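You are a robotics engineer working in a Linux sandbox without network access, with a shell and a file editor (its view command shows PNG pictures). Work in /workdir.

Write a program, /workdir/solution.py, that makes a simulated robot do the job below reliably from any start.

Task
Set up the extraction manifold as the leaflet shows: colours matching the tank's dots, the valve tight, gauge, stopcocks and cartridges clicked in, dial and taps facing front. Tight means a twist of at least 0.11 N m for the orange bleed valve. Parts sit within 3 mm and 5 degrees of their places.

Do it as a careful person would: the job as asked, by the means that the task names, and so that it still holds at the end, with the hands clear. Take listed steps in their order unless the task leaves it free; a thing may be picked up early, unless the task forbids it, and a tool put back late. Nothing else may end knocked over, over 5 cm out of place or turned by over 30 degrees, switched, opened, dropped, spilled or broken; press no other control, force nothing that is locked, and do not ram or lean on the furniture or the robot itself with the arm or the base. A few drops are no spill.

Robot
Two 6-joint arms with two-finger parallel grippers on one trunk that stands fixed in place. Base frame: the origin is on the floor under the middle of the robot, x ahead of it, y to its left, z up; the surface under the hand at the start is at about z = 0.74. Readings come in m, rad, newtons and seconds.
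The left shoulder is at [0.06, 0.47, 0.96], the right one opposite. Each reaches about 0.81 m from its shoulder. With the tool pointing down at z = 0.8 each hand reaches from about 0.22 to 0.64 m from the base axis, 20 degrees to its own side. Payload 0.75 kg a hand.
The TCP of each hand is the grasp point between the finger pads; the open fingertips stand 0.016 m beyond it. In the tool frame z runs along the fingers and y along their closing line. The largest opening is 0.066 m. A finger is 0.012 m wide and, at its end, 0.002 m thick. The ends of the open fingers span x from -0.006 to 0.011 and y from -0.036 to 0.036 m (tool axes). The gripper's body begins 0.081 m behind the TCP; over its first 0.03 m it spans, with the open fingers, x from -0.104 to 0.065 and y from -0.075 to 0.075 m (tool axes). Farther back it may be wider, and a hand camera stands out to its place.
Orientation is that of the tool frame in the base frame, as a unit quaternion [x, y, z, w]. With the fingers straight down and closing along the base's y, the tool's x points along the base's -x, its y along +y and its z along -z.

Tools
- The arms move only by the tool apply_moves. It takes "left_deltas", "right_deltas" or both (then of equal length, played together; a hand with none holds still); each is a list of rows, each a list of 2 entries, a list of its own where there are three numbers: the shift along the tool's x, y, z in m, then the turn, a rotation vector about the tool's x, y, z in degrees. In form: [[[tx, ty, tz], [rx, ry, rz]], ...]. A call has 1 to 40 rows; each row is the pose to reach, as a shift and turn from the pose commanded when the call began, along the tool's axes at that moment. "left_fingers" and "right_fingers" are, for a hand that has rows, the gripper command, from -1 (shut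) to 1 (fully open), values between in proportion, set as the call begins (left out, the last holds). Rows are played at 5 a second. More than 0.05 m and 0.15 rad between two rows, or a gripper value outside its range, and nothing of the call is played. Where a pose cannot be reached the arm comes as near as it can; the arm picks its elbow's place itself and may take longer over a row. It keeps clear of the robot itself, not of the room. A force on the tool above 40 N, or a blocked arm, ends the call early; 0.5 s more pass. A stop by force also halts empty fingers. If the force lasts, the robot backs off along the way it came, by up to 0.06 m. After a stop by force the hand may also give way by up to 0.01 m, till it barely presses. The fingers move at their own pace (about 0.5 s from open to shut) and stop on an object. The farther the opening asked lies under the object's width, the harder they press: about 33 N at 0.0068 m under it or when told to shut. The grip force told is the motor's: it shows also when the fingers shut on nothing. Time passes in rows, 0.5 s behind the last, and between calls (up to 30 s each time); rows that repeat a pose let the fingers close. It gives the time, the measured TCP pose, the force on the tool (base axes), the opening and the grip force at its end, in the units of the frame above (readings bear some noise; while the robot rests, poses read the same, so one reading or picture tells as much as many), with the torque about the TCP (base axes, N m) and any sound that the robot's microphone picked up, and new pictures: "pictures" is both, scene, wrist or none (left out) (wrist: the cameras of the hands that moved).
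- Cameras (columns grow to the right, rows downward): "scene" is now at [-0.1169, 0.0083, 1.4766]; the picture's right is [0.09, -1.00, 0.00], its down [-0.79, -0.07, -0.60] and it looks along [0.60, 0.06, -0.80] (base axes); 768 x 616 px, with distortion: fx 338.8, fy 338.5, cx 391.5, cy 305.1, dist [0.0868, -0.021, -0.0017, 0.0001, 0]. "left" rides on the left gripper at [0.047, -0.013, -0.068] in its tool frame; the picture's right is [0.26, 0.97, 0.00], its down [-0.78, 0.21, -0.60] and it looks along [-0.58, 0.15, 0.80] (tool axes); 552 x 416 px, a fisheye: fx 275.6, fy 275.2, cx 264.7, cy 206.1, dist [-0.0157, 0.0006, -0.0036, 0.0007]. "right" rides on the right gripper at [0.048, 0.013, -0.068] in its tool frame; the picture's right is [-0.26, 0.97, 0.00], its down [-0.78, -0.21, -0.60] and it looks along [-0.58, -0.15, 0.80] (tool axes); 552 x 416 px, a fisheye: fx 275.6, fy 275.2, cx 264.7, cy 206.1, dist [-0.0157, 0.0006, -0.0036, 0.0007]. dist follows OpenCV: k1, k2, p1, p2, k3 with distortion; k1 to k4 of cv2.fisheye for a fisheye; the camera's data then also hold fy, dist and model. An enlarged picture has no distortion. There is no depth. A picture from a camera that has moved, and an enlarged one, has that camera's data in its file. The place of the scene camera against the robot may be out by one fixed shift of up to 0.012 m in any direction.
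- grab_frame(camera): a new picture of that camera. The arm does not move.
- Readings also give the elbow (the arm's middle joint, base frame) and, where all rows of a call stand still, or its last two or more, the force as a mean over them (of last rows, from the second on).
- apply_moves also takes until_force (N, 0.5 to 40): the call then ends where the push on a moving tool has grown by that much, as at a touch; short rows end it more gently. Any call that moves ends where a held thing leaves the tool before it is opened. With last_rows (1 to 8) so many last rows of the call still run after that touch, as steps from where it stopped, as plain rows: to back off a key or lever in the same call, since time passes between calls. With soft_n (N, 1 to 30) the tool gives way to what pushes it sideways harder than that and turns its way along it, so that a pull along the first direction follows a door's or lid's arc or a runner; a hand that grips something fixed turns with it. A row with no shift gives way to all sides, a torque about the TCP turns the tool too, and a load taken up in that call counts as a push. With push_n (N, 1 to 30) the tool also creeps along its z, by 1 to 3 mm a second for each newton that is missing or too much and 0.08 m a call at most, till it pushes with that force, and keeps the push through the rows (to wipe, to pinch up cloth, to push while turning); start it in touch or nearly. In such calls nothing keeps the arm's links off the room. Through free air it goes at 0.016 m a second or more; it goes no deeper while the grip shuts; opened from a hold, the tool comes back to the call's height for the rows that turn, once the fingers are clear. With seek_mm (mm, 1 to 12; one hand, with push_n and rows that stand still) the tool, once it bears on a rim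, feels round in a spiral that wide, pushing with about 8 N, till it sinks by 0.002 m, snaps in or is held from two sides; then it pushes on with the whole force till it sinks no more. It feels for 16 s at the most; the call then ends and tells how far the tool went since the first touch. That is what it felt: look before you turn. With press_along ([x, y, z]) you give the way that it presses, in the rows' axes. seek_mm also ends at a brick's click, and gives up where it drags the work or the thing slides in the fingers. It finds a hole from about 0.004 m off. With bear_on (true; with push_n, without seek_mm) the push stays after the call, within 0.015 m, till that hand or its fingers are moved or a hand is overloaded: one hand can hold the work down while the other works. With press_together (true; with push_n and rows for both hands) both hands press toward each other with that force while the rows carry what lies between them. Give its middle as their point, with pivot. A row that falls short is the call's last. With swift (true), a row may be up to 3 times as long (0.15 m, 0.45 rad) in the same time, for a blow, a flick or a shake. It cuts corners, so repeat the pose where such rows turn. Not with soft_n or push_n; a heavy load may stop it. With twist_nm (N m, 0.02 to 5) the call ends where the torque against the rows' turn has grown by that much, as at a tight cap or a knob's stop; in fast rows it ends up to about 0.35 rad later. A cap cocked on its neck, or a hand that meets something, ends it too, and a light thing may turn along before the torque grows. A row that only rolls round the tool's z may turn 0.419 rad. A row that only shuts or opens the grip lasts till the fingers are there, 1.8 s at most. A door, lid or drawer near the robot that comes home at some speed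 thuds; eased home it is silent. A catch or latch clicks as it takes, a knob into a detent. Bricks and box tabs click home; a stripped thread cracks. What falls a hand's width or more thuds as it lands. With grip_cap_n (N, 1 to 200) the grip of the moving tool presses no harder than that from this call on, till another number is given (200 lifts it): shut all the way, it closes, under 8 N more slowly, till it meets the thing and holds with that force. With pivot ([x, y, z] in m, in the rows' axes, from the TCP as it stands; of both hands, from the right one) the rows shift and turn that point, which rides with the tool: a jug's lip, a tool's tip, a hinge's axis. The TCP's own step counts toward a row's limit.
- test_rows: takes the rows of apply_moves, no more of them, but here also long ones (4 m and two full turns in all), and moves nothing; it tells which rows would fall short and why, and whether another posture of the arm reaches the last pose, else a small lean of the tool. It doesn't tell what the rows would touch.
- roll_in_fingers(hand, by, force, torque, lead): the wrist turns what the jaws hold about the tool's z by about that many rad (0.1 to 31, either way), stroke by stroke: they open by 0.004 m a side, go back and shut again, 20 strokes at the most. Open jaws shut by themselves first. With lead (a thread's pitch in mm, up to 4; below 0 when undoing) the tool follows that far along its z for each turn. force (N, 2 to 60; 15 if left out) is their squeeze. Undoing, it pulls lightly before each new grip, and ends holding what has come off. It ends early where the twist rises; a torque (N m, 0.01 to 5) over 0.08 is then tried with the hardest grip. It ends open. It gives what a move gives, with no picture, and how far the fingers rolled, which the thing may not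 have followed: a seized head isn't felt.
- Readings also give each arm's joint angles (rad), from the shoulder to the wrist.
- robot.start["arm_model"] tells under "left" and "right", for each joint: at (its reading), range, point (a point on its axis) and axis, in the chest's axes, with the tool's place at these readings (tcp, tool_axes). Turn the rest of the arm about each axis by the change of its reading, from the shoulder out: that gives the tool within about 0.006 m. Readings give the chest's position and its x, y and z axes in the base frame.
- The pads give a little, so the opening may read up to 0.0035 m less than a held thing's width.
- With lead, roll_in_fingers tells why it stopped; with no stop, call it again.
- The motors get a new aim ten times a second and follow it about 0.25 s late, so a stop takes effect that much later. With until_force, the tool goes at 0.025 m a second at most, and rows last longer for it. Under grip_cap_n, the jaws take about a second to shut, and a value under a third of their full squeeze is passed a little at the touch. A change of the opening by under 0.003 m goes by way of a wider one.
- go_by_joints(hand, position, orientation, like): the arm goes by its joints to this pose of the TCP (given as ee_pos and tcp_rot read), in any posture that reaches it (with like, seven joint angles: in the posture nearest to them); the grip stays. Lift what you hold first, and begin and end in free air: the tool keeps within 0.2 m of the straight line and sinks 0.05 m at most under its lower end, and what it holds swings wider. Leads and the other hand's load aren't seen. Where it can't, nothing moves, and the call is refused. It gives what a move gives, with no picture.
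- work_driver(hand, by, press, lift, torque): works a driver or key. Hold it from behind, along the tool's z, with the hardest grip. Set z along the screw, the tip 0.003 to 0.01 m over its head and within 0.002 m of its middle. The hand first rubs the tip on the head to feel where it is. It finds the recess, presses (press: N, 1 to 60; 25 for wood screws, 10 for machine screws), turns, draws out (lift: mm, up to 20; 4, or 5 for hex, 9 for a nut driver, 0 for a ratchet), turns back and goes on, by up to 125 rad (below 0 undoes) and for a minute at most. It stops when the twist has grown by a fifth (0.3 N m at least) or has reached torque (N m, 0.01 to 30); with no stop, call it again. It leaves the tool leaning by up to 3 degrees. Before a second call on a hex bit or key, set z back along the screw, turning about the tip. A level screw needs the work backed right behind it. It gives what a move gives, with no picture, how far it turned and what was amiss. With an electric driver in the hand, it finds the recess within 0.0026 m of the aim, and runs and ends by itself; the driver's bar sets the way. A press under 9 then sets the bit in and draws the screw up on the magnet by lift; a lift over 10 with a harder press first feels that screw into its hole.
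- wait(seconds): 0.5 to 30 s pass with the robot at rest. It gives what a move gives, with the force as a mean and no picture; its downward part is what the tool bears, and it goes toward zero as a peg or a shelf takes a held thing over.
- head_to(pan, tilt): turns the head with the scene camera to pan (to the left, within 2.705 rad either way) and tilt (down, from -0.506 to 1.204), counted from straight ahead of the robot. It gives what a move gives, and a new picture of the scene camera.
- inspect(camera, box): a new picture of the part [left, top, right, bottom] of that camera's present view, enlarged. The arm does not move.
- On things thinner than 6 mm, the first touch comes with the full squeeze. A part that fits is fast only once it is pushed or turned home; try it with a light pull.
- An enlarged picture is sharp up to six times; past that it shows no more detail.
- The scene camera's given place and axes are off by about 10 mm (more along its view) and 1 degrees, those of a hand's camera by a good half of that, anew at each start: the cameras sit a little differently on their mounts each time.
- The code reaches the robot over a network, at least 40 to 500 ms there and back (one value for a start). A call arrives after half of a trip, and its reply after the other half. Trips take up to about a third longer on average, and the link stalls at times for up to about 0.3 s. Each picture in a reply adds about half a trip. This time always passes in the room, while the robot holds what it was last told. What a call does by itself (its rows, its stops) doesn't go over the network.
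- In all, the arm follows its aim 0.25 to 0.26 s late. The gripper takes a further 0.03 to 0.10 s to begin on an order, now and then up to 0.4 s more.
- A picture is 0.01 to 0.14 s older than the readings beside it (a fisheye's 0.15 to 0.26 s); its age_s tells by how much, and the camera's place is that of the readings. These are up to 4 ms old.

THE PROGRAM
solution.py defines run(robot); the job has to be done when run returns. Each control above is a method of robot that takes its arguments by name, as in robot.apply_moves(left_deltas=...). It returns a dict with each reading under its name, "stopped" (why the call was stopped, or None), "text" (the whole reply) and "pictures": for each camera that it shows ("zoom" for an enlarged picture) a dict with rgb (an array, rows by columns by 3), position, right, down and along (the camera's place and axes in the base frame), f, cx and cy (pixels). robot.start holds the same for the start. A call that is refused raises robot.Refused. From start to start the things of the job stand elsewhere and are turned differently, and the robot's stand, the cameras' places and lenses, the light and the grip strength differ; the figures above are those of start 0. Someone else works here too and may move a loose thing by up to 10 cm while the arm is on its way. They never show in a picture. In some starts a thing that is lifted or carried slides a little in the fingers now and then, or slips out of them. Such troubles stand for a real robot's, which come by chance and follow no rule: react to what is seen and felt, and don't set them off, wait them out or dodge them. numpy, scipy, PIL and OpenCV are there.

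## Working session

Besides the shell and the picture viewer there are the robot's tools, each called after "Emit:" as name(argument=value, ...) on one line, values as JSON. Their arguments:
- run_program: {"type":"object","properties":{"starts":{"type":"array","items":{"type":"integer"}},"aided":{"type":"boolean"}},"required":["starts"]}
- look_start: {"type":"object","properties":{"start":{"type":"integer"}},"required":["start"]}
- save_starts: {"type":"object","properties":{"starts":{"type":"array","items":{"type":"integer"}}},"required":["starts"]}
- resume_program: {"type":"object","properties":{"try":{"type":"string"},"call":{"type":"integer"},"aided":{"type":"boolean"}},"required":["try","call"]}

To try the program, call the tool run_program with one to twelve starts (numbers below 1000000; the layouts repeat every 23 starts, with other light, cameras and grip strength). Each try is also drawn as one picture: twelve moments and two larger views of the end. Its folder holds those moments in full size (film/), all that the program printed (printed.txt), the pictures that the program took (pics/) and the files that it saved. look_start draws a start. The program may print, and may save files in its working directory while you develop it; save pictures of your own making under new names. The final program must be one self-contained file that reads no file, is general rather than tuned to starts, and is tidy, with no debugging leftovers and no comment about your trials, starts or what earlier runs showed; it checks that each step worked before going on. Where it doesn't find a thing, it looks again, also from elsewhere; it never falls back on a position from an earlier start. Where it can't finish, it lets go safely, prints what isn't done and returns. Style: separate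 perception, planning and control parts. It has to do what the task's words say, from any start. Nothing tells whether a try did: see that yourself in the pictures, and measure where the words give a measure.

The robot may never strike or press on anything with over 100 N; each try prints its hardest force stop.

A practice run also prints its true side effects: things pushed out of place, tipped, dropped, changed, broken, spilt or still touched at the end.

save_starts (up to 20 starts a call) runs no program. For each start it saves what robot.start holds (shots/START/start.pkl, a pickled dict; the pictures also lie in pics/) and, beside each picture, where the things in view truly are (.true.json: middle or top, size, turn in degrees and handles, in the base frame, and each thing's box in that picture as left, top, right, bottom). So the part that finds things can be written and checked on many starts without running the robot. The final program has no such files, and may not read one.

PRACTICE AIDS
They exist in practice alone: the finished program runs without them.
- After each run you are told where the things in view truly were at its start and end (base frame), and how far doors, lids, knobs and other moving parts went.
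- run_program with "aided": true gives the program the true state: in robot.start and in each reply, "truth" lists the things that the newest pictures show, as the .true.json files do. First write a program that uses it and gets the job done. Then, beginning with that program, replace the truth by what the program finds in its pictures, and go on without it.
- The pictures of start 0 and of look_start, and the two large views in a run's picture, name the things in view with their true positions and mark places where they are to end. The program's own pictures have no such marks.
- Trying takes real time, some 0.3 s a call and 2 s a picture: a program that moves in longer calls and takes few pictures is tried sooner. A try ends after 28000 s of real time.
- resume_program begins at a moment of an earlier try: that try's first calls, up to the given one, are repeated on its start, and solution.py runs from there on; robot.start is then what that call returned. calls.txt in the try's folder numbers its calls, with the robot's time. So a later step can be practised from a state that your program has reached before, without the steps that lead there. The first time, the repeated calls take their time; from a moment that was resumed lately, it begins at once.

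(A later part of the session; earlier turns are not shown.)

View /tmp/m.jpg

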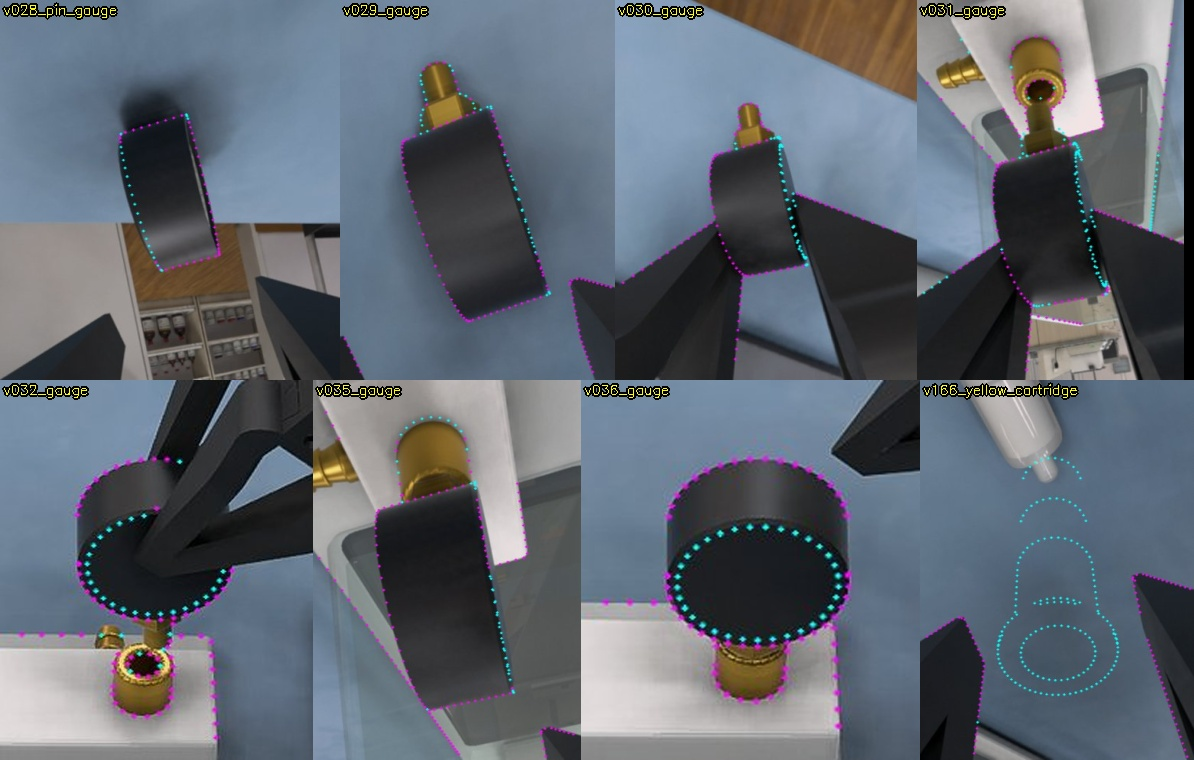

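```bash
cd /workdir; for k in 0 4; do dev/lg 033_start$k | grep -E 'MISHAP|FAIL|SEATED|PLAN.*(cart|cock|valve)|FORCE|TRUTH|tighten|heard|stopped|==' | cut -c1-170; done
```

```text
== /workdir/runs/033_start0
PLAN call 57 valve right to [0.35 0. ] tilt 0 h 24 lean 10 pick 10@30 put 10@60 gap 7.0 0.1s
PLAN call 79 valve left final h 24 lean 20 pick 20@-60 put 20@-45 gap 7.0 0.1s
 tighten call 230 ('left', 12, 20.1067480605806) 3 5 1 9 7 7 2 3 4 3 2 5 20 19 12 15 24 10 16 19 13 15 7 18
MISHAP call 230 valve it did not get tight | tighten < step
 tighten call 321 ('left', 12, 19.852049157013916) 15 13 8 15 15 19 15 15 17 20 20 18
SEATED call 321 t 742 real 796 valve misfit 0.4 0.1 0.5 0.0 [0.484, 0.219, 0.796] -50.0 0
 call 345  ['went: [0.0002, -0.0004, -0.0008]', 'heard: snap', 'sank; ']
SEATED call 349 t 775 real 835 gauge misfit 0.4 -0.4 0.8 -0.0 [0.485, -0.097, 0.811] -90.0 0
SEATED call 383 t 813 real 878 rack misfit 2.2 -0.4 0.2 -0.2 [0.486, 0.06, 0.798] -90.0 0
SEATED call 408 t 856 real 935 green tube misfit 1.0 1.2 0.1 0.0 [0.486, 0.019, 0.795] -49.0 0
SEATED call 434 t 889 real 983 blue tube misfit 0.5 0.7 0.6 0.0 [0.487, -0.022, 0.795] -19.0 0
SEATED call 482 t 950 real 1063 yellow tube misfit 0.5 1.6 0.0 0.0 [0.488, 0.101, 0.795] -34.0 0
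SEATED call 531 t 1014 real 1151 red tube misfit 1.2 0.9 0.3 0.0 [0.488, 0.141, 0.795] -78.0 0
SEATED call 556 t 1042 real 1192 lid misfit 1.5 -0.2 0.2 -0.1 [0.486, 0.06, 0.868] -90.0 0
PLAN call 556 yellow stopcock right final h 28 lean 50 pick 50@71 put 50@75 gap 7.0 0.0s
 call 578  ['went: [0.0002, 0.0012, -0.0007]', 'heard: snap', 'sank; ']
SEATED call 582 t 1080 real 1250 yellow stopcock misfit 0.2 0.6 0.5 0.8 [0.481, 0.103, 0.879] -89.0 0
PLAN call 582 green stopcock right final h 25 lean 40 pick 40@85 put 40@-270 gap 7.0 0.0s
 call 600  ['went: [0.0002, -0.0005, -0.001]', 'heard: snap', 'sank; ']
SEATED call 604 t 1108 real 1294 green stopcock misfit 0.2 0.6 0.6 -2.5 [0.482, 0.021, 0.879] -94.0 0
PLAN call 604 blue stopcock right final h 25 lean 20 pick 20@-77 put 20@45 gap 7.0 0.0s
 call 627  ['went: [0.0001, 0.0001, -0.0007]', 'heard: snap', 'sank; ']
SEATED call 631 t 1144 real 1342 blue stopcock misfit 0.1 0.5 0.4 -0.2 [0.482, -0.02, 0.879] -90.0 0
PLAN call 631 red stopcock right to [0.35 -0. ] tilt 0 h 25 lean 10 pick 9@41 put 10@30 gap 7.0 0.3s
PLAN call 651 red stopcock left final h 25 lean 20 pick 20@-60 put 20@-45 gap 7.0 0.0s
 call 669  ['went: [0.0002, 0.0001, -0.0008]', 'heard: snap', 'sank; ']
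SEATED call 673 t 1198 real 1416 red stopcock misfit 0.1 0.6 0.1 -0.1 [0.481, 0.144, 0.879] -90.0 0
PLAN call 673 red cartridge right final h 43 lean 60 pick 60@-255 put 60@60 gap 7.0 0.1s
 call 694  ['went: [0.0014, 0.0024, -0.0035]', 'heard: snap, pop']
 call 696  ['heard: pop']
SEATED call 698 t 1259 real 1509 red cartridge misfit 0.6 2.0 0.6 0.0 [0.484, 0.144, 0.923] -134.0 0
PLAN call 698 yellow cartridge right final h 42 lean 50 pick 50@-240 put 50@46 gap 7.0 0.1s
 call 718  ['went: [0.0011, 0.0007, -0.0021]', 'heard: snap', 'sank; ']
SEATED call 722 t 1294 real 1552 yellow cartridge misfit 0.3 2.0 0.8 0.0 [0.485, 0.103, 0.923] -167.0 0
PLAN call 722 green cartridge right final h 42 lean 30 pick 30@60 put 30@42 gap 7.0 0.6s
 v177 FAIL 1/4 r+s cartridge 38/141,78/9 stopcock 67/36,81/32 f69 s1.9 [0. 0. 0. 0. 0. 0.] err [1.3 -2.5 -0.1] tilt 2/0 alt 0.40 0.40 0.44 0.41
MISHAP call 739 green cartridge it is not seen in the fingers, or its seat is not | look_in_hand < look < bring < place < step
PLAN call 746 green cartridge right final h 43 lean 32 pick 9@-0 put 33@72 held 0.1s
 call 758  ['went: [-0.001, -0.0025, -0.0019]', 'heard: snap, pop']
SEATED call 762 t 1360 real 1650 green cartridge misfit 0.2 1.7 0.1 0.0 [0.485, 0.018, 0.923] -79.0 0
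PLAN call 762 blue cartridge right final h 18 lean 90 pick 16@-149 put 90@-0 gap 7.0 5.7s
PLAN call 766 blue cartridge right final h 18 lean 90 pick 15@-148 put 90@-0 gap 7.0 22.6s
 call 787  ['went: [0.0002, 0.0008, -0.0055]', 'heard: pop, snap', 'sank; ']
SEATED call 791 t 1429 real 1737 blue cartridge misfit 0.1 1.8 0.4 0.0 [0.486, -0.022, 0.923] 118.0 0
== /workdir/runs/033_start4
PLAN call 57 valve right to [0.38 0. ] tilt 0 h 24 lean 10 pick 11@30 put 10@60 gap 7.0 0.1s
PLAN call 80 valve left final h 24 lean 30 pick 30@-30 put 30@-44 gap 7.0 0.0s
 FORCE call 115 left 35 elbow 0.68
 FORCE call 130 left 39 elbow 0.68
 call 135  ['stopped in row 25 (left hand): the force on the tool passed its limit at 40 N (the readings are from after the stop); ']
 tighten call 135 ('left', 11, 20.319177317635003) 5 9 15 8
MISHAP call 135 valve stopped in row 25 (left hand): the force on the tool passed its limit at 40 N (the readings are from after the stop);  | heed < play < follow < foll
 FORCE call 171 left 33 elbow 0.71
 FORCE call 186 left 37 elbow 0.69
 FORCE call 191 left 36 elbow 0.72
 FORCE call 196 left 35 elbow 0.72
 FORCE call 201 left 37 elbow 0.70
 FORCE call 206 left 34 elbow 0.71
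 FORCE call 211 left 36 elbow 0.71
 FORCE call 216 left 34 elbow 0.72
 tighten call 222 ('left', 11, 20.23365701430559) 5 -0 2 4 -2 2 4 -0 30 17 29
SEATED call 222 t 425 real 531 valve misfit 0.6 0.3 0.6 0.0 [0.531, 0.169, 0.796] -69.0 0
 v52 FAIL 1/2 r gauge 11/105 tray 0/0 f100 s2.8 [0. 0. 0. 0. 0. 0.] err [29.2 1.8 -2.9] tilt 0/2 yaw -173/128.8 alt 0.11 0.13
 call 243  ['went: [-0.0004, 0.0, -0.0008]', 'heard: snap', 'sank; ']
SEATED call 247 t 465 real 587 gauge misfit 1.3 -0.3 1.4 -0.5 [0.535, -0.147, 0.811] -89.0 0
SEATED call 286 t 512 real 645 rack misfit 0.9 -0.3 0.1 -0.2 [0.533, 0.012, 0.798] -90.0 0
SEATED call 313 t 560 real 710 green tube misfit 0.9 1.6 0.3 0.0 [0.534, -0.03, 0.795] -39.0 0
SEATED call 363 t 624 real 788 yellow tube misfit 1.2 1.8 0.5 0.0 [0.533, 0.051, 0.795] 35.0 0
SEATED call 396 t 666 real 839 blue tube misfit 0.3 0.8 0.2 0.0 [0.534, -0.071, 0.795] 6.0 0
SEATED call 442 t 731 real 919 red tube misfit 1.8 1.7 0.3 0.0 [0.532, 0.093, 0.796] 21.0 1
SEATED call 466 t 765 real 971 lid misfit 0.1 0.6 0.2 0.1 [0.534, 0.011, 0.868] -89.0 0
PLAN call 466 yellow stopcock right final h 25 lean 50 pick 50@-250 put 50@31 gap 7.0 0.3s
 call 486  ['went: [0.0008, 0.0009, -0.0007]', 'heard: snap', 'sank; ']
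SEATED call 490 t 805 real 1027 yellow stopcock misfit 0.3 0.6 0.6 0.6 [0.529, 0.053, 0.879] -89.0 0
PLAN call 490 green stopcock right final h 28 lean 30 pick 29@65 put 30@61 gap 7.0 0.0s
 TRUTH call 496 blue extraction cartridge moved [0.542, -0.256, 0.759] -> [0.553, -0.261, 0.759] tilt 88 88
 call 512  ['went: [0.0, 0.0003, -0.0008]', 'heard: snap', 'sank; ']
SEATED call 516 t 838 real 1078 green stopcock misfit 0.1 0.6 0.1 -0.2 [0.531, -0.029, 0.879] -90.0 0
PLAN call 516 blue stopcock right final h 25 lean 20 pick 20@50 put 20@46 gap 7.0 0.0s
 call 534  ['went: [-0.0004, 0.0, -0.0008]', 'heard: snap', 'sank; ']
SEATED call 538 t 866 real 1129 blue stopcock misfit 0.1 0.7 0.3 0.2 [0.531, -0.07, 0.879] -89.0 0
PLAN call 538 red stopcock right to [0.38 0. ] tilt 0 h 25 lean 10 pick 10@15 put 10@45 gap 7.0 0.3s
 v147 FAIL 1/2 r+s stopcock 3/126,6/32 f100 s3.1 [0. 0. 0. 0. 0. 0.] err [29.4 13.4 11.4] tilt 90/0 alt 0.04 0.10
MISHAP call 558 red stopcock it did not stay where it was put | let_go < place < step
 v155 FAIL 1/1 s cartridge 11/53 s1.4 [0. 0. 0. 0. 0. 0.] err [14.4 10.2 -1.1] tilt 88/86
PLAN call 572 red stopcock left final h 28 lean 90 pick 10@-126 put 90@-89 gap 4.0 0.6s
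 call 593  ['went: [-0.0001, 0.0002, -0.001]', 'heard: snap', 'sank; ']
SEATED call 597 t 938 real 1239 red stopcock misfit 0.2 0.5 0.5 -1.3 [0.529, 0.094, 0.879] -89.0 0
PLAN call 597 red cartridge right final h 43 lean 60 pick 60@-270 put 60@60 gap 7.0 0.1s
 call 620  ['went: [0.0001, -0.0026, -0.0024]', 'heard: snap, pop']
SEATED call 624 t 1000 real 1329 red cartridge misfit 0.0 1.5 0.1 0.0 [0.532, 0.094, 0.923] -112.0 0
PLAN call 624 yellow cartridge right final h 42 lean 50 pick 50@-255 put 50@47 gap 7.0 0.2s
 call 642 go_by_joints ['heard: pop']
 call 644  ['went: [0.0014, 0.0013, -0.0008]', 'heard: snap', 'sank; ']
SEATED call 648 t 1032 real 1375 yellow cartridge misfit 0.4 2.9 0.8 0.0 [0.534, 0.053, 0.923] -144.0 0
PLAN call 648 green cartridge right final h 42 lean 30 pick 30@-15 put 30@46 gap 7.0 0.1s
 v184 FAIL 1/4 r+s cartridge 34/117,11/18 stopcock 82/34,72/36 f75 s1.4 [0. 0. 0. 0. 0. 0.] err [19.1 6.2 -0.1] tilt 1/0 alt 0.31 0.27 0.31 0.30
MISHAP call 661 green cartridge it is not seen in the fingers, or its seat is not | look_in_hand < look < bring < place < step
PLAN call 668 green cartridge right final h 42 lean 29 pick 9@0 put 29@32 held 0.0s
 v190 FAIL 1/4 r+s cartridge 26/109,5/20 stopcock 91/34,78/36 f64 s1.8 [0. 0. 0. 0. 0. 0.] err [19.3 5.3 1.9] tilt 1/0 alt 0.22 0.30 0.23 0.22
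MISHAP call 673 green cartridge it is not seen in the fingers, or its seat is not | look_in_hand < look < bring < place < step
 v192 FAIL 1/1 s cartridge 8/61 s0.8 [0. 0. 0. 0. 0. 0.] err [179.3 -38.5 173.9] tilt 88/0
PLAN call 690 green cartridge left final h 19 lean 75 pick 15@58 put 75@-14 gap 7.0 1.2s
 call 707  ['went: [0.0027, -0.0008, -0.0033]', 'heard: snap, pop']
SEATED call 711 t 1136 real 1527 green cartridge misfit 0.2 1.9 0.5 0.0 [0.535, -0.029, 0.923] -94.0 0
PLAN call 711 blue cartridge right final h 59 lean 75 pick 18@-113 put 75@-268 gap 4.0 1.0s
 call 735  ['went: [0.0015, 0.001, -0.0053]', 'heard: pop, snap', 'sank; ']
SEATED call 739 t 1181 real 1579 blue cartridge misfit 0.7 1.4 0.6 0.0 [0.535, -0.07, 0.923] 125.0 0
```

```bash
cd /workdir; for k in 5 8 11; do dev/lg 033_start$k | grep -E 'MISHAP|FAIL|SEATED.*(cart|cock|valve)|PLAN.*(cart|cock|valve)|TRUTH|tighten|heard|stopped|==' | cut -c1-170; done
```

```text
== /workdir/runs/033_start5
PLAN call 63 valve right to [0.38 0. ] tilt 0 h 24 lean 10 pick 10@15 put 10@60 gap 7.0 0.1s
PLAN call 84 valve left final h 24 lean 30 pick 30@-30 put 30@-29 gap 7.0 0.0s
 tighten call 227 ('left', 8, 29.68177084995611) 2 3 8 5 1 2 8 5 -6 -2 3 -1 -6 -3 5 -2 3 -2 23 22 14
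SEATED call 227 t 434 real 523 valve misfit 0.4 -0.4 0.3 0.0 [0.586, 0.118, 0.796] -41.0 0
 call 281  ['went: [-0.0001, -0.0007, -0.0008]', 'heard: snap', 'sank; ']
 v101 FAIL 1/4 r+s lid 77/114,86/154 tank 0/0,25/151 f100 s1.5 [0. 0. 0. 0. 0. 0.] err [5.2 11.3 0.8] tilt 0/0 yaw 0/1.0 alt 0.82 0.82 0.82 0.82
MISHAP call 471 lid it is not seen in the fingers, or its seat is not | look_in_hand < look < bring < place < step
PLAN call 503 red stopcock right final h 25 lean 50 pick 49@45 put 50@46 gap 7.0 0.0s
 call 522  ['went: [0.0009, 0.0005, -0.0009]', 'heard: snap', 'sank; ']
SEATED call 526 t 892 real 1154 red stopcock misfit 0.1 0.8 0.6 0.1 [0.583, 0.044, 0.879] -90.0 0
PLAN call 526 yellow stopcock right final h 28 lean 50 pick 50@-240 put 50@61 gap 7.0 0.2s
 call 544  ['went: [0.0, -0.0003, -0.0008]', 'heard: snap', 'sank; ']
SEATED call 548 t 923 real 1198 yellow stopcock misfit 0.2 0.5 0.6 -1.2 [0.583, 0.003, 0.879] -92.0 0
PLAN call 548 green stopcock right final h 25 lean 30 pick 29@45 put 30@46 gap 7.0 0.0s
 call 566  ['went: [0.0006, 0.0001, -0.0008]', 'heard: snap', 'sank; ']
SEATED call 570 t 951 real 1240 green stopcock misfit 0.1 0.8 0.1 0.0 [0.582, -0.079, 0.879] -90.0 0
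PLAN call 570 blue stopcock right final h 25 lean 90 pick 2@-90 put 90@1 gap 4.0 13.0s
PLAN call 573 blue stopcock right final h 26 lean 60 pick 30@-90 put 60@1 gap 7.0 0.8s
 v147 FAIL 1/4 r+s stopcock 36/75,0/0 lid 80/95,0/0 f93 s1.6 [0. 0. 0. 0. 0. 0.] err [6.8 11.8 2.3] tilt 1/1 yaw 13/0.8 alt 0.36 0.39 0.14 0.35
MISHAP call 585 blue stopcock it is not seen in the fingers, or its seat is not | look_in_hand < look < bring < place < step
PLAN call 595 blue stopcock right final h 26 lean 62 pick 9@-0 put 62@1 held 0.0s
 call 605  ['went: [0.0006, 0.0006, -0.001]', 'heard: snap', 'sank; ']
PLAN call 609 blue stopcock right final h 25 lean 30 pick 29@51 put 30@46 gap 7.0 0.0s
PLAN call 612 blue stopcock right final h 25 lean 30 pick 29@61 put 30@46 gap 7.0 0.0s
 call 618 go_by_joints ['heard: pop']
PLAN call 623 blue stopcock right final h 25 lean 30 pick 30@54 put 30@46 gap 7.0 0.0s
 call 628  ['heard: snap']
 call 629 go_by_joints ['heard: pop']
 call 630 go_by_joints ['heard: snap']
PLAN call 634 blue stopcock right final h 25 lean 30 pick 30@60 put 30@46 gap 7.0 0.0s
 call 640 go_by_joints ['heard: pop']
PLAN call 645 blue stopcock right final h 25 lean 30 pick 30@54 put 30@46 gap 7.0 0.0s
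 call 650  ['heard: snap']
 call 651 go_by_joints ['heard: pop']
PLAN call 656 blue stopcock right final h 25 lean 30 pick 30@50 put 30@46 gap 7.0 0.0s
 call 661  ['heard: snap']
 call 662 go_by_joints ['heard: pop']
 call 663 go_by_joints ['heard: snap']
SEATED call 667 t 1082 real 1433 blue stopcock misfit 0.1 0.8 0.3 1.5 [0.582, -0.121, 0.879] -89.0 0
PLAN call 667 red cartridge right final h 43 lean 60 pick 60@75 put 60@31 gap 7.0 0.1s
 call 684  ['went: [0.0032, 0.0028, -0.0031]', 'heard: snap, pop']
SEATED call 688 t 1130 real 1512 red cartridge misfit 0.1 1.7 0.2 0.0 [0.586, 0.044, 0.924] -136.0 0
PLAN call 688 yellow cartridge right final h 42 lean 50 pick 50@75 put 50@45 gap 7.0 0.1s
 call 706  ['went: [-0.0011, -0.0021, -0.0032]', 'heard: snap, pop']
SEATED call 710 t 1179 real 1575 yellow cartridge misfit 0.4 1.1 0.5 0.0 [0.586, 0.002, 0.923] -125.0 0
PLAN call 710 green cartridge right final h 42 lean 40 pick 40@-270 put 40@31 gap 7.0 0.1s
 call 728  ['went: [-0.0015, -0.0019, -0.0036]', 'heard: snap, pop']
SEATED call 732 t 1225 real 1640 green cartridge misfit 0.3 1.3 0.5 0.0 [0.585, -0.081, 0.923] -160.0 0
PLAN call 732 blue cartridge right final h 42 lean 30 pick 30@0 put 30@32 gap 7.0 0.1s
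 call 752  ['went: [0.003, 0.0022, -0.0014]', 'heard: snap, pop']
SEATED call 756 t 1269 real 1704 blue cartridge misfit 0.6 1.4 0.5 0.0 [0.587, -0.12, 0.923] -58.0 0
== /workdir/runs/033_start8
PLAN call 60 valve right to [0.35 0. ] tilt 0 h 24 lean 10 pick 10@15 put 10@60 gap 7.0 0.1s
PLAN call 81 valve left final h 24 lean 30 pick 30@-90 put 30@-45 gap 7.0 0.1s
 tighten call 202 ('left', 10, 20.060692754143076) 0 -1 -0 -3 4 -2 2 -1 3 -1 7 11 1 1 9 16 23 22
SEATED call 202 t 452 real 504 valve misfit 0.4 0.2 0.2 0.0 [0.534, 0.118, 0.796] 0.0 0
 call 224  ['went: [-0.0002, 0.0002, -0.0009]', 'heard: snap', 'sank; ']
MISHAP call 450 lid it did not go down | place < step
 call 486  ['stopped in row 7 (right hand): the force on the tool passed its limit at 40 N (the readings are from after the stop); ']
MISHAP call 486 lid stopped in row 7 (right hand): the force on the tool passed its limit at 40 N (the readings are from after the stop);  | heed < play < follow < go < t
PLAN call 518 yellow stopcock right final h 25 lean 40 pick 40@-249 put 40@45 gap 7.0 0.0s
 v130 FAIL 1/3 r stopcock 8/120 f71 s1.4 [0. 0. 0. 0. 0. 0.] err [-9.5 -3.7 1.7] tilt 20/1 alt 0.08 0.30 0.36
MISHAP call 525 yellow stopcock it is not seen in the fingers, or its seat is not | look_in_hand < take < step
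PLAN call 539 yellow stopcock right final h 26 lean 40 pick 8@-0 put 40@45 held 0.0s
 v140 FAIL 1/4 r+s stopcock 22/88,0/0 lid 83/162,100/17 f58 s3.6 [0. 0. 0. 0. 0. 0.] err [-5.1 -0. 2.7] tilt 20/1 alt 0.22 0.31 0.31 0.21
MISHAP call 544 yellow stopcock it is not seen in the fingers, or its seat is not | look_in_hand < look < bring < place < step
 v142 FAIL 1/1 s stopcock 12/33 s1.3 [0. 0. 0. 0. 0. 0.] err [217.5 16.2 133. ] tilt 90/0
PLAN call 567 yellow stopcock right to [0.38 0.02] tilt 90 h 25 lean -85 pick 3@-36 put 6@90 gap 7.0 10.3s
 v156 FAIL 1/2 r+s stopcock 0/170,0/20 f70 s0.8 [0. 0. 0. 0. 0. 0.] err [-9.8 -3.9 -36.6] tilt 91/90 alt 0.00 0.08
MISHAP call 586 yellow stopcock it did not stay where it was put | let_go < place < step
PLAN yellow stopcock none
MISHAP call 611 yellow stopcock no way to grasp and place it was found | step
 v176 FAIL 1/1 s stopcock 0/0 s0.0 [0. 0. 0. 0. 0. 0.] err [271.5 248.7 -265.1] tilt 99/91
MISHAP call 681 yellow stopcock it is not found | search < step
PLAN call 697 red stopcock right to [0.4 0. ] tilt 90 h 25 lean 90 pick 1@-27 put 3@-165 gap 7.0 8.2s
 TRUTH call 698 yellow stopcock moved [0.281, -0.436, 1.015] -> [0.357, -0.243, 0.745] tilt 99 90
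 call 698  ['heard: thud']
PLAN call 717 red stopcock left final h 26 lean 75 pick 14@-165 put 75@-105 gap 7.0 0.3s
 call 737  ['went: [0.0007, -0.0008, -0.001]', 'heard: snap', 'sank; ']
SEATED call 741 t 1328 real 1676 red stopcock misfit 0.3 0.6 1.2 -0.1 [0.531, 0.042, 0.879] -91.0 0
PLAN call 741 green stopcock right final h 25 lean 20 pick 20@44 put 20@45 gap 7.0 0.0s
 call 764  ['went: [0.0005, 0.0006, -0.0024]', 'heard: snap', 'sank; ']
SEATED call 768 t 1370 real 1719 green stopcock misfit 0.1 0.4 0.4 -0.0 [0.532, -0.081, 0.879] -90.0 0
PLAN call 768 blue stopcock right final h 25 lean 20 pick 20@44 put 20@45 gap 7.0 0.0s
 call 788  ['went: [0.0002, 0.0003, -0.0015]', 'heard: snap', 'sank; ']
SEATED call 792 t 1406 real 1759 blue stopcock misfit 0.0 0.5 0.3 0.2 [0.532, -0.122, 0.879] -90.0 0
PLAN call 819 yellow stopcock right final h 29 lean 60 pick 30@-263 put 60@75 gap 7.0 0.2s
PLAN call 821 yellow stopcock right to [0.4 0. ] tilt 90 h 25 lean 90 pick 6@-264 put 3@-180 gap 7.0 8.4s
PLAN call 842 yellow stopcock left to [0.4 0. ] tilt 90 h 25 lean 90 pick 4@-180 put 3@-180 gap 7.0 10.6s
PLAN call 866 yellow stopcock left to [0.4 0. ] tilt 90 h 25 lean 90 pick 2@-180 put 3@-180 gap 7.0 7.4s
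 v261 FAIL 1/2 l+s stopcock 0/153,0/5 f80 s0.3 [0. 0. 0. 0. 0. 0.] err [-4.8 -1.4 -36.2] tilt 90/90 alt 0.00 0.23
MISHAP call 886 yellow stopcock it did not stay where it was put | let_go < place < step
PLAN yellow stopcock none
MISHAP call 934 yellow stopcock no way to grasp and place it was found | step
 v284 FAIL 1/1 s stopcock 0/0 s0.0 [0. 0. 0. 0. 0. 0.] err [295.2 -639.9 -251.2] tilt 82/91
PLAN yellow stopcock none
MISHAP call 952 yellow stopcock no way to grasp and place it was found | step
 v293 FAIL 1/1 s stopcock 0/0 s0.0 [0. 0. 0. 0. 0. 0.] err [294.6 -634.7 -256.5] tilt 82/91
PLAN yellow stopcock none
MISHAP call 970 yellow stopcock no way to grasp and place it was found | step
 v302 FAIL 1/1 s stopcock 0/0 s0.0 [0. 0. 0. 0. 0. 0.] err [295.6 -640.5 -256.8] tilt 81/91
PLAN yellow stopcock none
MISHAP call 986 yellow stopcock no way to grasp and place it was found | step
 v311 FAIL 1/1 s stopcock 0/0 s0.0 [0. 0. 0. 0. 0. 0.] err [295.6 -637. -256.8] tilt 81/90
== /workdir/runs/033_start11
PLAN call 56 valve right to [0.38 0. ] tilt 0 h 24 lean 10 pick 10@15 put 10@60 gap 7.0 0.1s
PLAN call 77 valve left final h 24 lean 30 pick 30@-75 put 30@-30 gap 7.0 0.0s
 call 79  ['heard: thud']
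 v18 FAIL 1/2 l valve 0/124 f50 s0.5 [0. 0. 0. 0. 0. 0.] err [-29.8 56.6 4.4] tilt 58/0 alt 0.00 0.06
MISHAP call 81 valve it is not seen where it was | approach < step
PLAN call 105 valve left final h 25 lean 75 pick 18@-60 put 75@-75 gap 7.0 0.0s
 tighten call 204 ('left', 6, 30.447770880264418) -11 -15 -2 -3 -7 -15 -9 -5 -2 -6 -4 -5 -1 -2
MISHAP call 204 valve the fingers did not shut on it | tighten < step
 tighten call 350 ('left', 8, 30.4306700550349) -6 -10 -7 -6 2 -10 0 -6 -5 13 20 19 15 17 14 23 11 12 16 17 11 19 17
MISHAP call 350 valve it did not get tight | tighten < step
 tighten call 421 ('left', 8, 30.454937910227297) 18 17 18 15 9 20 24 18
SEATED call 421 t 925 real 980 valve misfit 0.1 -1.1 0.3 0.0 [0.564, 0.073, 0.796] 128.0 0
 call 439  ['went: [-0.0004, -0.0006, -0.0008]', 'heard: snap', 'sank; ']
MISHAP call 643 lid no free way was found | go < travel < bring < place < step
 v158 FAIL 1/1 s stopcock 0/0 s0.0 [0. 0. 0. 0. 0. 0.] err [0.1 7.3 -0.1] tilt 0/0 yaw 0/0.1
 v160 FAIL 1/1 s stopcock 0/0 s0.0 [0. 0. 0. 0. 0. 0.] err [-0.7 7.5 0.2] tilt 0/1 yaw 0/-0.2
PLAN call 678 red stopcock right final h 25 lean 40 pick 40@45 put 40@49 gap 7.0 0.0s
 call 701  ['went: [0.0003, 0.0005, -0.0009]', 'heard: snap', 'sank; ']
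SEATED call 705 t 1378 real 1533 red stopcock misfit 0.1 0.7 0.4 -0.3 [0.566, -0.002, 0.879] -87.0 0
PLAN call 705 green stopcock right final h 25 lean 20 pick 20@29 put 20@34 gap 7.0 0.0s
 call 723  ['went: [0.0001, -0.0001, -0.0008]', 'heard: snap', 'sank; ']
SEATED call 727 t 1414 real 1575 green stopcock misfit 0.1 0.6 0.4 0.6 [0.574, -0.125, 0.879] -86.0 0
PLAN call 732 yellow stopcock right final h 25 lean 40 pick 40@45 put 40@49 gap 7.0 0.0s
 call 751  ['went: [-0.0002, 0.0002, -0.0009]', 'heard: snap', 'sank; ']
SEATED call 755 t 1464 real 1632 yellow stopcock misfit 0.1 0.6 0.5 -0.0 [0.568, -0.043, 0.879] -86.0 0
PLAN call 755 blue stopcock right final h 25 lean 20 pick 20@30 put 20@34 gap 7.0 0.0s
 call 777  ['went: [-0.0001, 0.0003, -0.0008]', 'heard: snap', 'sank; ']
SEATED call 781 t 1505 real 1678 blue stopcock misfit 0.1 0.5 0.3 0.0 [0.577, -0.166, 0.879] -86.0 0
PLAN call 781 red cartridge right final h 42 lean 50 pick 50@75 put 50@49 gap 7.0 0.1s
 call 805  ['went: [0.0022, 0.0033, -0.003]', 'heard: snap, pop']
SEATED call 809 t 1566 real 1750 red cartridge misfit 0.2 1.3 0.3 0.0 [0.57, -0.002, 0.923] -122.0 0
PLAN call 809 yellow cartridge right final h 42 lean 40 pick 40@75 put 40@34 gap 7.0 0.1s
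 call 829  ['went: [0.0031, 0.0031, -0.0034]', 'heard: snap, pop']
SEATED call 833 t 1623 real 1819 yellow cartridge misfit 0.4 1.9 0.2 0.0 [0.572, -0.043, 0.924] -140.0 0
PLAN call 833 green cartridge right final h 42 lean 30 pick 30@30 put 30@34 gap 7.0 0.1s
 v223 FAIL 1/4 r+s cartridge 35/114,43/21 stopcock 91/33,72/32 f82 s1.3 [0. 0. 0. 0. 0. 0.] err [0. 7.6 0.8] tilt 1/1 alt 0.36 0.39 0.38 0.38
MISHAP call 846 green cartridge it is not seen in the fingers, or its seat is not | look_in_hand < look < bring < place < step
PLAN call 853 green cartridge right final h 43 lean 30 pick 9@-0 put 30@4 held 0.1s
 call 865  ['went: [-0.0028, -0.0004, -0.0022]', 'heard: snap, pop']
SEATED call 869 t 1698 real 1923 green cartridge misfit 1.1 1.8 1.3 0.0 [0.576, -0.125, 0.924] -128.0 0
PLAN call 869 blue cartridge right final h 42 lean 30 pick 30@30 put 30@34 gap 7.0 0.5s
 call 889  ['went: [0.0022, 0.0017, -0.0022]', 'heard: snap, pop']
SEATED call 893 t 1754 real 2002 blue cartridge misfit 1.1 0.3 0.3 0.0 [0.578, -0.166, 0.923] -89.0 0
```

```bash
cd /workdir; dev/lg 033_start11 | sed -n '/PLAN call 781/,$p' | cut -c1-190; cd runs/033_start11; ls v2[0-2]*; 
```

```text
PLAN call 781 red cartridge right final h 42 lean 50 pick 50@75 put 50@49 gap 7.0 0.1s
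 v205 ok 1/1 r cartridge 79/127 tray 82/65 f98 s2.5 [0. -0. -0.1 0.2 0.1 -0. ] err [-1.2 8.1 -0.3] tilt 0/0
 v206 ok 1/1 r cartridge 73/94 f81 s2.0 [1.7 1.5 -0.6 1.2 -0.3 -0. ] err [-1.4 8.7 -1.1] tilt 1/1
 v207 ok 1/4 r+s cartridge 62/98,31/13 stopcock 83/29,91/33 f100 s1.7 [-0.6 -1.1 -0.2 -1.6 0.8 -0. ] err [-1.6 6.8 0.4] tilt 2/2 alt 0.59 0.61 0.60 0.59
 v209 ok 1/4 r+s cartridge 60/110,75/16 stopcock 96/28,95/22 f98 s2.7 [0.5 0.8 0.1 1.1 -0.6 -0. ] err [-0.6 7.4 0.5] tilt 0/1 alt 0.62 0.60 0.59 0.62
 hover call 804 [-0.2 -0. 11.5 0.1 -0.1 0.1] inhand [0.1 1.5 -0.3 0.8 0.2 0.2] w 14.3 calls 15
 call 805  ['went: [0.0022, 0.0033, -0.003]', 'heard: snap, pop']
 v211 ok 1/1 r+s cartridge 74/136,81/62 stopcock 95/20,94/16 f96 s6.3 [-1.2 -6.2 2.4 -2.5 1. -0. ] err [-1. 7.4 -0.3] tilt 0/0
SEATED call 809 t 1566 real 1750 red cartridge misfit 0.2 1.3 0.3 0.0 [0.57, -0.002, 0.923] -122.0 0
PLAN call 809 yellow cartridge right final h 42 lean 40 pick 40@75 put 40@34 gap 7.0 0.1s
 v213 ok 1/1 r cartridge 78/134 tray 75/69 f96 s1.9 [-0. 0.1 -0. 0.1 0.1 0. ] err [-1.7 7.7 -0.3] tilt 0/0
 v214 ok 1/1 r cartridge 71/87 f93 s0.9 [0.5 1.6 -0.6 1.4 -0.5 0. ] err [-0.8 8.1 -1.3] tilt 0/2
 v215 ok 1/4 r+s cartridge 62/93,44/9 stopcock 86/35,83/35 f79 s1.8 [-0.2 -0.6 -0.3 -1.1 0.4 -0. ] err [-0.9 7.1 0.3] tilt 2/1 alt 0.61 0.59 0.61 0.60
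 v217 ok 1/4 r+s cartridge 61/107,75/8 stopcock 97/29,84/31 f80 s2.8 [0.3 0.4 0. 0.5 -0.4 -0. ] err [-1.4 6.6 0.8] tilt 0/1 alt 0.62 0.62 0.62 0.62
 hover call 828 [-0.3 0.4 12.1 0.2 0.2 -0.1] inhand [0.3 1. 0.5 1. -0.3 -0.1] w 14.1 calls 11
 call 829  ['went: [0.0031, 0.0031, -0.0034]', 'heard: snap, pop']
 v219 ok 2/2 r+s cartridge 70/143,0/0 stopcock 71/24,0/0 f76 s2.2 [-1. -7.4 3. -2.3 0.6 -0. ] err [-1.2 7. -0.6] tilt 0/0 alt 0.72 0.70
SEATED call 833 t 1623 real 1819 yellow cartridge misfit 0.4 1.9 0.2 0.0 [0.572, -0.043, 0.924] -140.0 0
PLAN call 833 green cartridge right final h 42 lean 30 pick 30@30 put 30@34 gap 7.0 0.1s
 v221 ok 1/1 r cartridge 87/134 tray 77/57 f98 s1.0 [0.2 0. 0.1 -0.1 -0.2 0. ] err [-1.2 7.6 -0.3] tilt 0/0
 v222 ok 1/3 r cartridge 44/108 f83 s2.7 [2.4 0.1 -1.9 -0.2 -0.3 0. ] err [-1.2 8.1 -2. ] tilt 0/0 alt 0.44 0.46 0.45
 v223 FAIL 1/4 r+s cartridge 35/114,43/21 stopcock 91/33,72/32 f82 s1.3 [0. 0. 0. 0. 0. 0.] err [0. 7.6 0.8] tilt 1/1 alt 0.36 0.39 0.38 0.38
MISHAP call 846 green cartridge it is not seen in the fingers, or its seat is not | look_in_hand < look < bring < place < step
 v225 ok 1/1 s tank 99/92 valve 96/28 s3.9 [0. 0.1 0.1 0. -0. 0. ] 
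 v226 ok 1/1 s tray 94/216 s1.3 [0.6 -0.2 0.1 0. -0. 0. ] 
 v227 ok 1/1 s mat 92/168 s0.3 [0.1 0. -0. 0. -0. -0. ] 
 v228 ok 1/1 s cartridge 83/47 s1.6 [0.5 -0.1 0.1 0. 0. 0. ] err [-1. 7.6 -0.4] tilt 0/0
SURVEY call 853 tank [0.573 -0.078 0.741] lost [] lying []
PLAN call 853 green cartridge right final h 43 lean 30 pick 9@-0 put 30@4 held 0.1s
 v229 ok 1/4 r+s cartridge 48/124,14/28 stopcock 84/31,72/32 f61 s2.1 [-1.2 -0.6 1. 0.1 -0.4 0. ] err [-2.3 7.4 0.5] tilt 0/0 alt 0.42 0.43 0.43 0.41
 v231 ok 1/4 r+s cartridge 45/150,33/27 stopcock 86/22,75/28 f74 s1.9 [0.4 0.2 0. 0.2 -0.5 -0. ] err [-1.7 7. 1.5] tilt 1/0 alt 0.43 0.37 0.43 0.43
 hover call 864 [-0.4 0.2 12.4 -0.1 0.1 0.1] inhand [-0.8 -0.4 1. 0.4 -0.8 0. ] w 14.3 calls 11
 call 865  ['went: [-0.0028, -0.0004, -0.0022]', 'heard: snap, pop']
 v233 ok 1/1 r+s cartridge 73/165,30/10 stopcock 22/27,27/15 f100 s2.8 [-0.6 -0.8 2.1 -0.7 0.5 0. ] err [-2. 7.2 -0.6] tilt 0/1
SEATED call 869 t 1698 real 1923 green cartridge misfit 1.1 1.8 1.3 0.0 [0.576, -0.125, 0.924] -128.0 0
PLAN call 869 blue cartridge right final h 42 lean 30 pick 30@30 put 30@34 gap 7.0 0.5s
 v235 ok 1/1 r cartridge 84/140 tray 85/55 f100 s1.4 [0.3 -0.1 -0. -0.1 -0.1 0. ] err [-0.8 7.5 -0.4] tilt 0/0
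 v236 ok 1/3 r cartridge 52/107 f89 s2.1 [2.2 0.3 -1.1 -0.6 -0.3 -0. ] err [-0.4 7.9 -3.1] tilt 0/1 alt 0.52 0.51 0.52
 v237 ok 1/4 r+s cartridge 53/112,35/23 stopcock 94/34,74/31 f60 s4.2 [-1.2 -0.4 0.1 -0.2 0.7 0. ] err [-0.4 7.3 0.5] tilt 0/1 alt 0.50 0.49 0.50 0.51
 v239 ok 1/4 r+s cartridge 47/139,58/19 stopcock 96/27,85/27 f67 s4.2 [0.5 0.2 0. 0.2 -0.4 -0. ] err [-1.1 7. 1.3] tilt 0/0 alt 0.49 0.47 0.46 0.47
 hover call 888 [-0.1 0.3 12.5 -0.2 0.1 0.2] inhand [0.3 0.1 -0.4 -0.5 0.1 -0.2] w 14.0 calls 11
 call 889  ['went: [0.0022, 0.0017, -0.0022]', 'heard: snap, pop']
 v241 ok 1/2 r+s cartridge 70/168,67/3 stopcock 91/23,85/13 f86 s5.7 [-3.9 -2.6 2. -0.9 1.9 0.1] err [0.3 7.1 -1.3] tilt 0/0 alt 0.70 0.70
SEATED call 893 t 1754 real 2002 blue cartridge misfit 1.1 0.3 0.3 0.0 [0.578, -0.166, 0.923] -89.0 0
END call 895 t 1760 real 2005 cpu 169 undone []
v200_blue_stopcock.jpg
v201_blue_stopcock.jpg
v202_blue_stopcock.jpg
v203_blue_stopcock.jpg
v204_blue_stopcock.jpg
v205_red_cartridge.jpg
v206_red_cartridge.jpg
v207_red_cartridge.jpg
v208_red_cartridge.jpg
v209_red_cartridge.jpg
v210_red_cartridge.jpg
v211_red_cartridge.jpg
v212_red_cartridge.jpg
v213_yellow_cartridge.jpg
v214_yellow_cartridge.jpg
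v215_yellow_cartridge.jpg
v216_yellow_cartridge.jpg
v217_yellow_cartridge.jpg
v218_yellow_cartridge.jpg
v219_yellow_cartridge.jpg
v220_yellow_cartridge.jpg
v221_green_cartridge.jpg
v222_green_cartridge.jpg
v223_green_cartridge.jpg
v224_green_cartridge.jpg
v225_tank.jpg
v226_tray.jpg
v227_mat.jpg
v228_blue_cartridge.jpg
v229_green_cartridge.jpg
```

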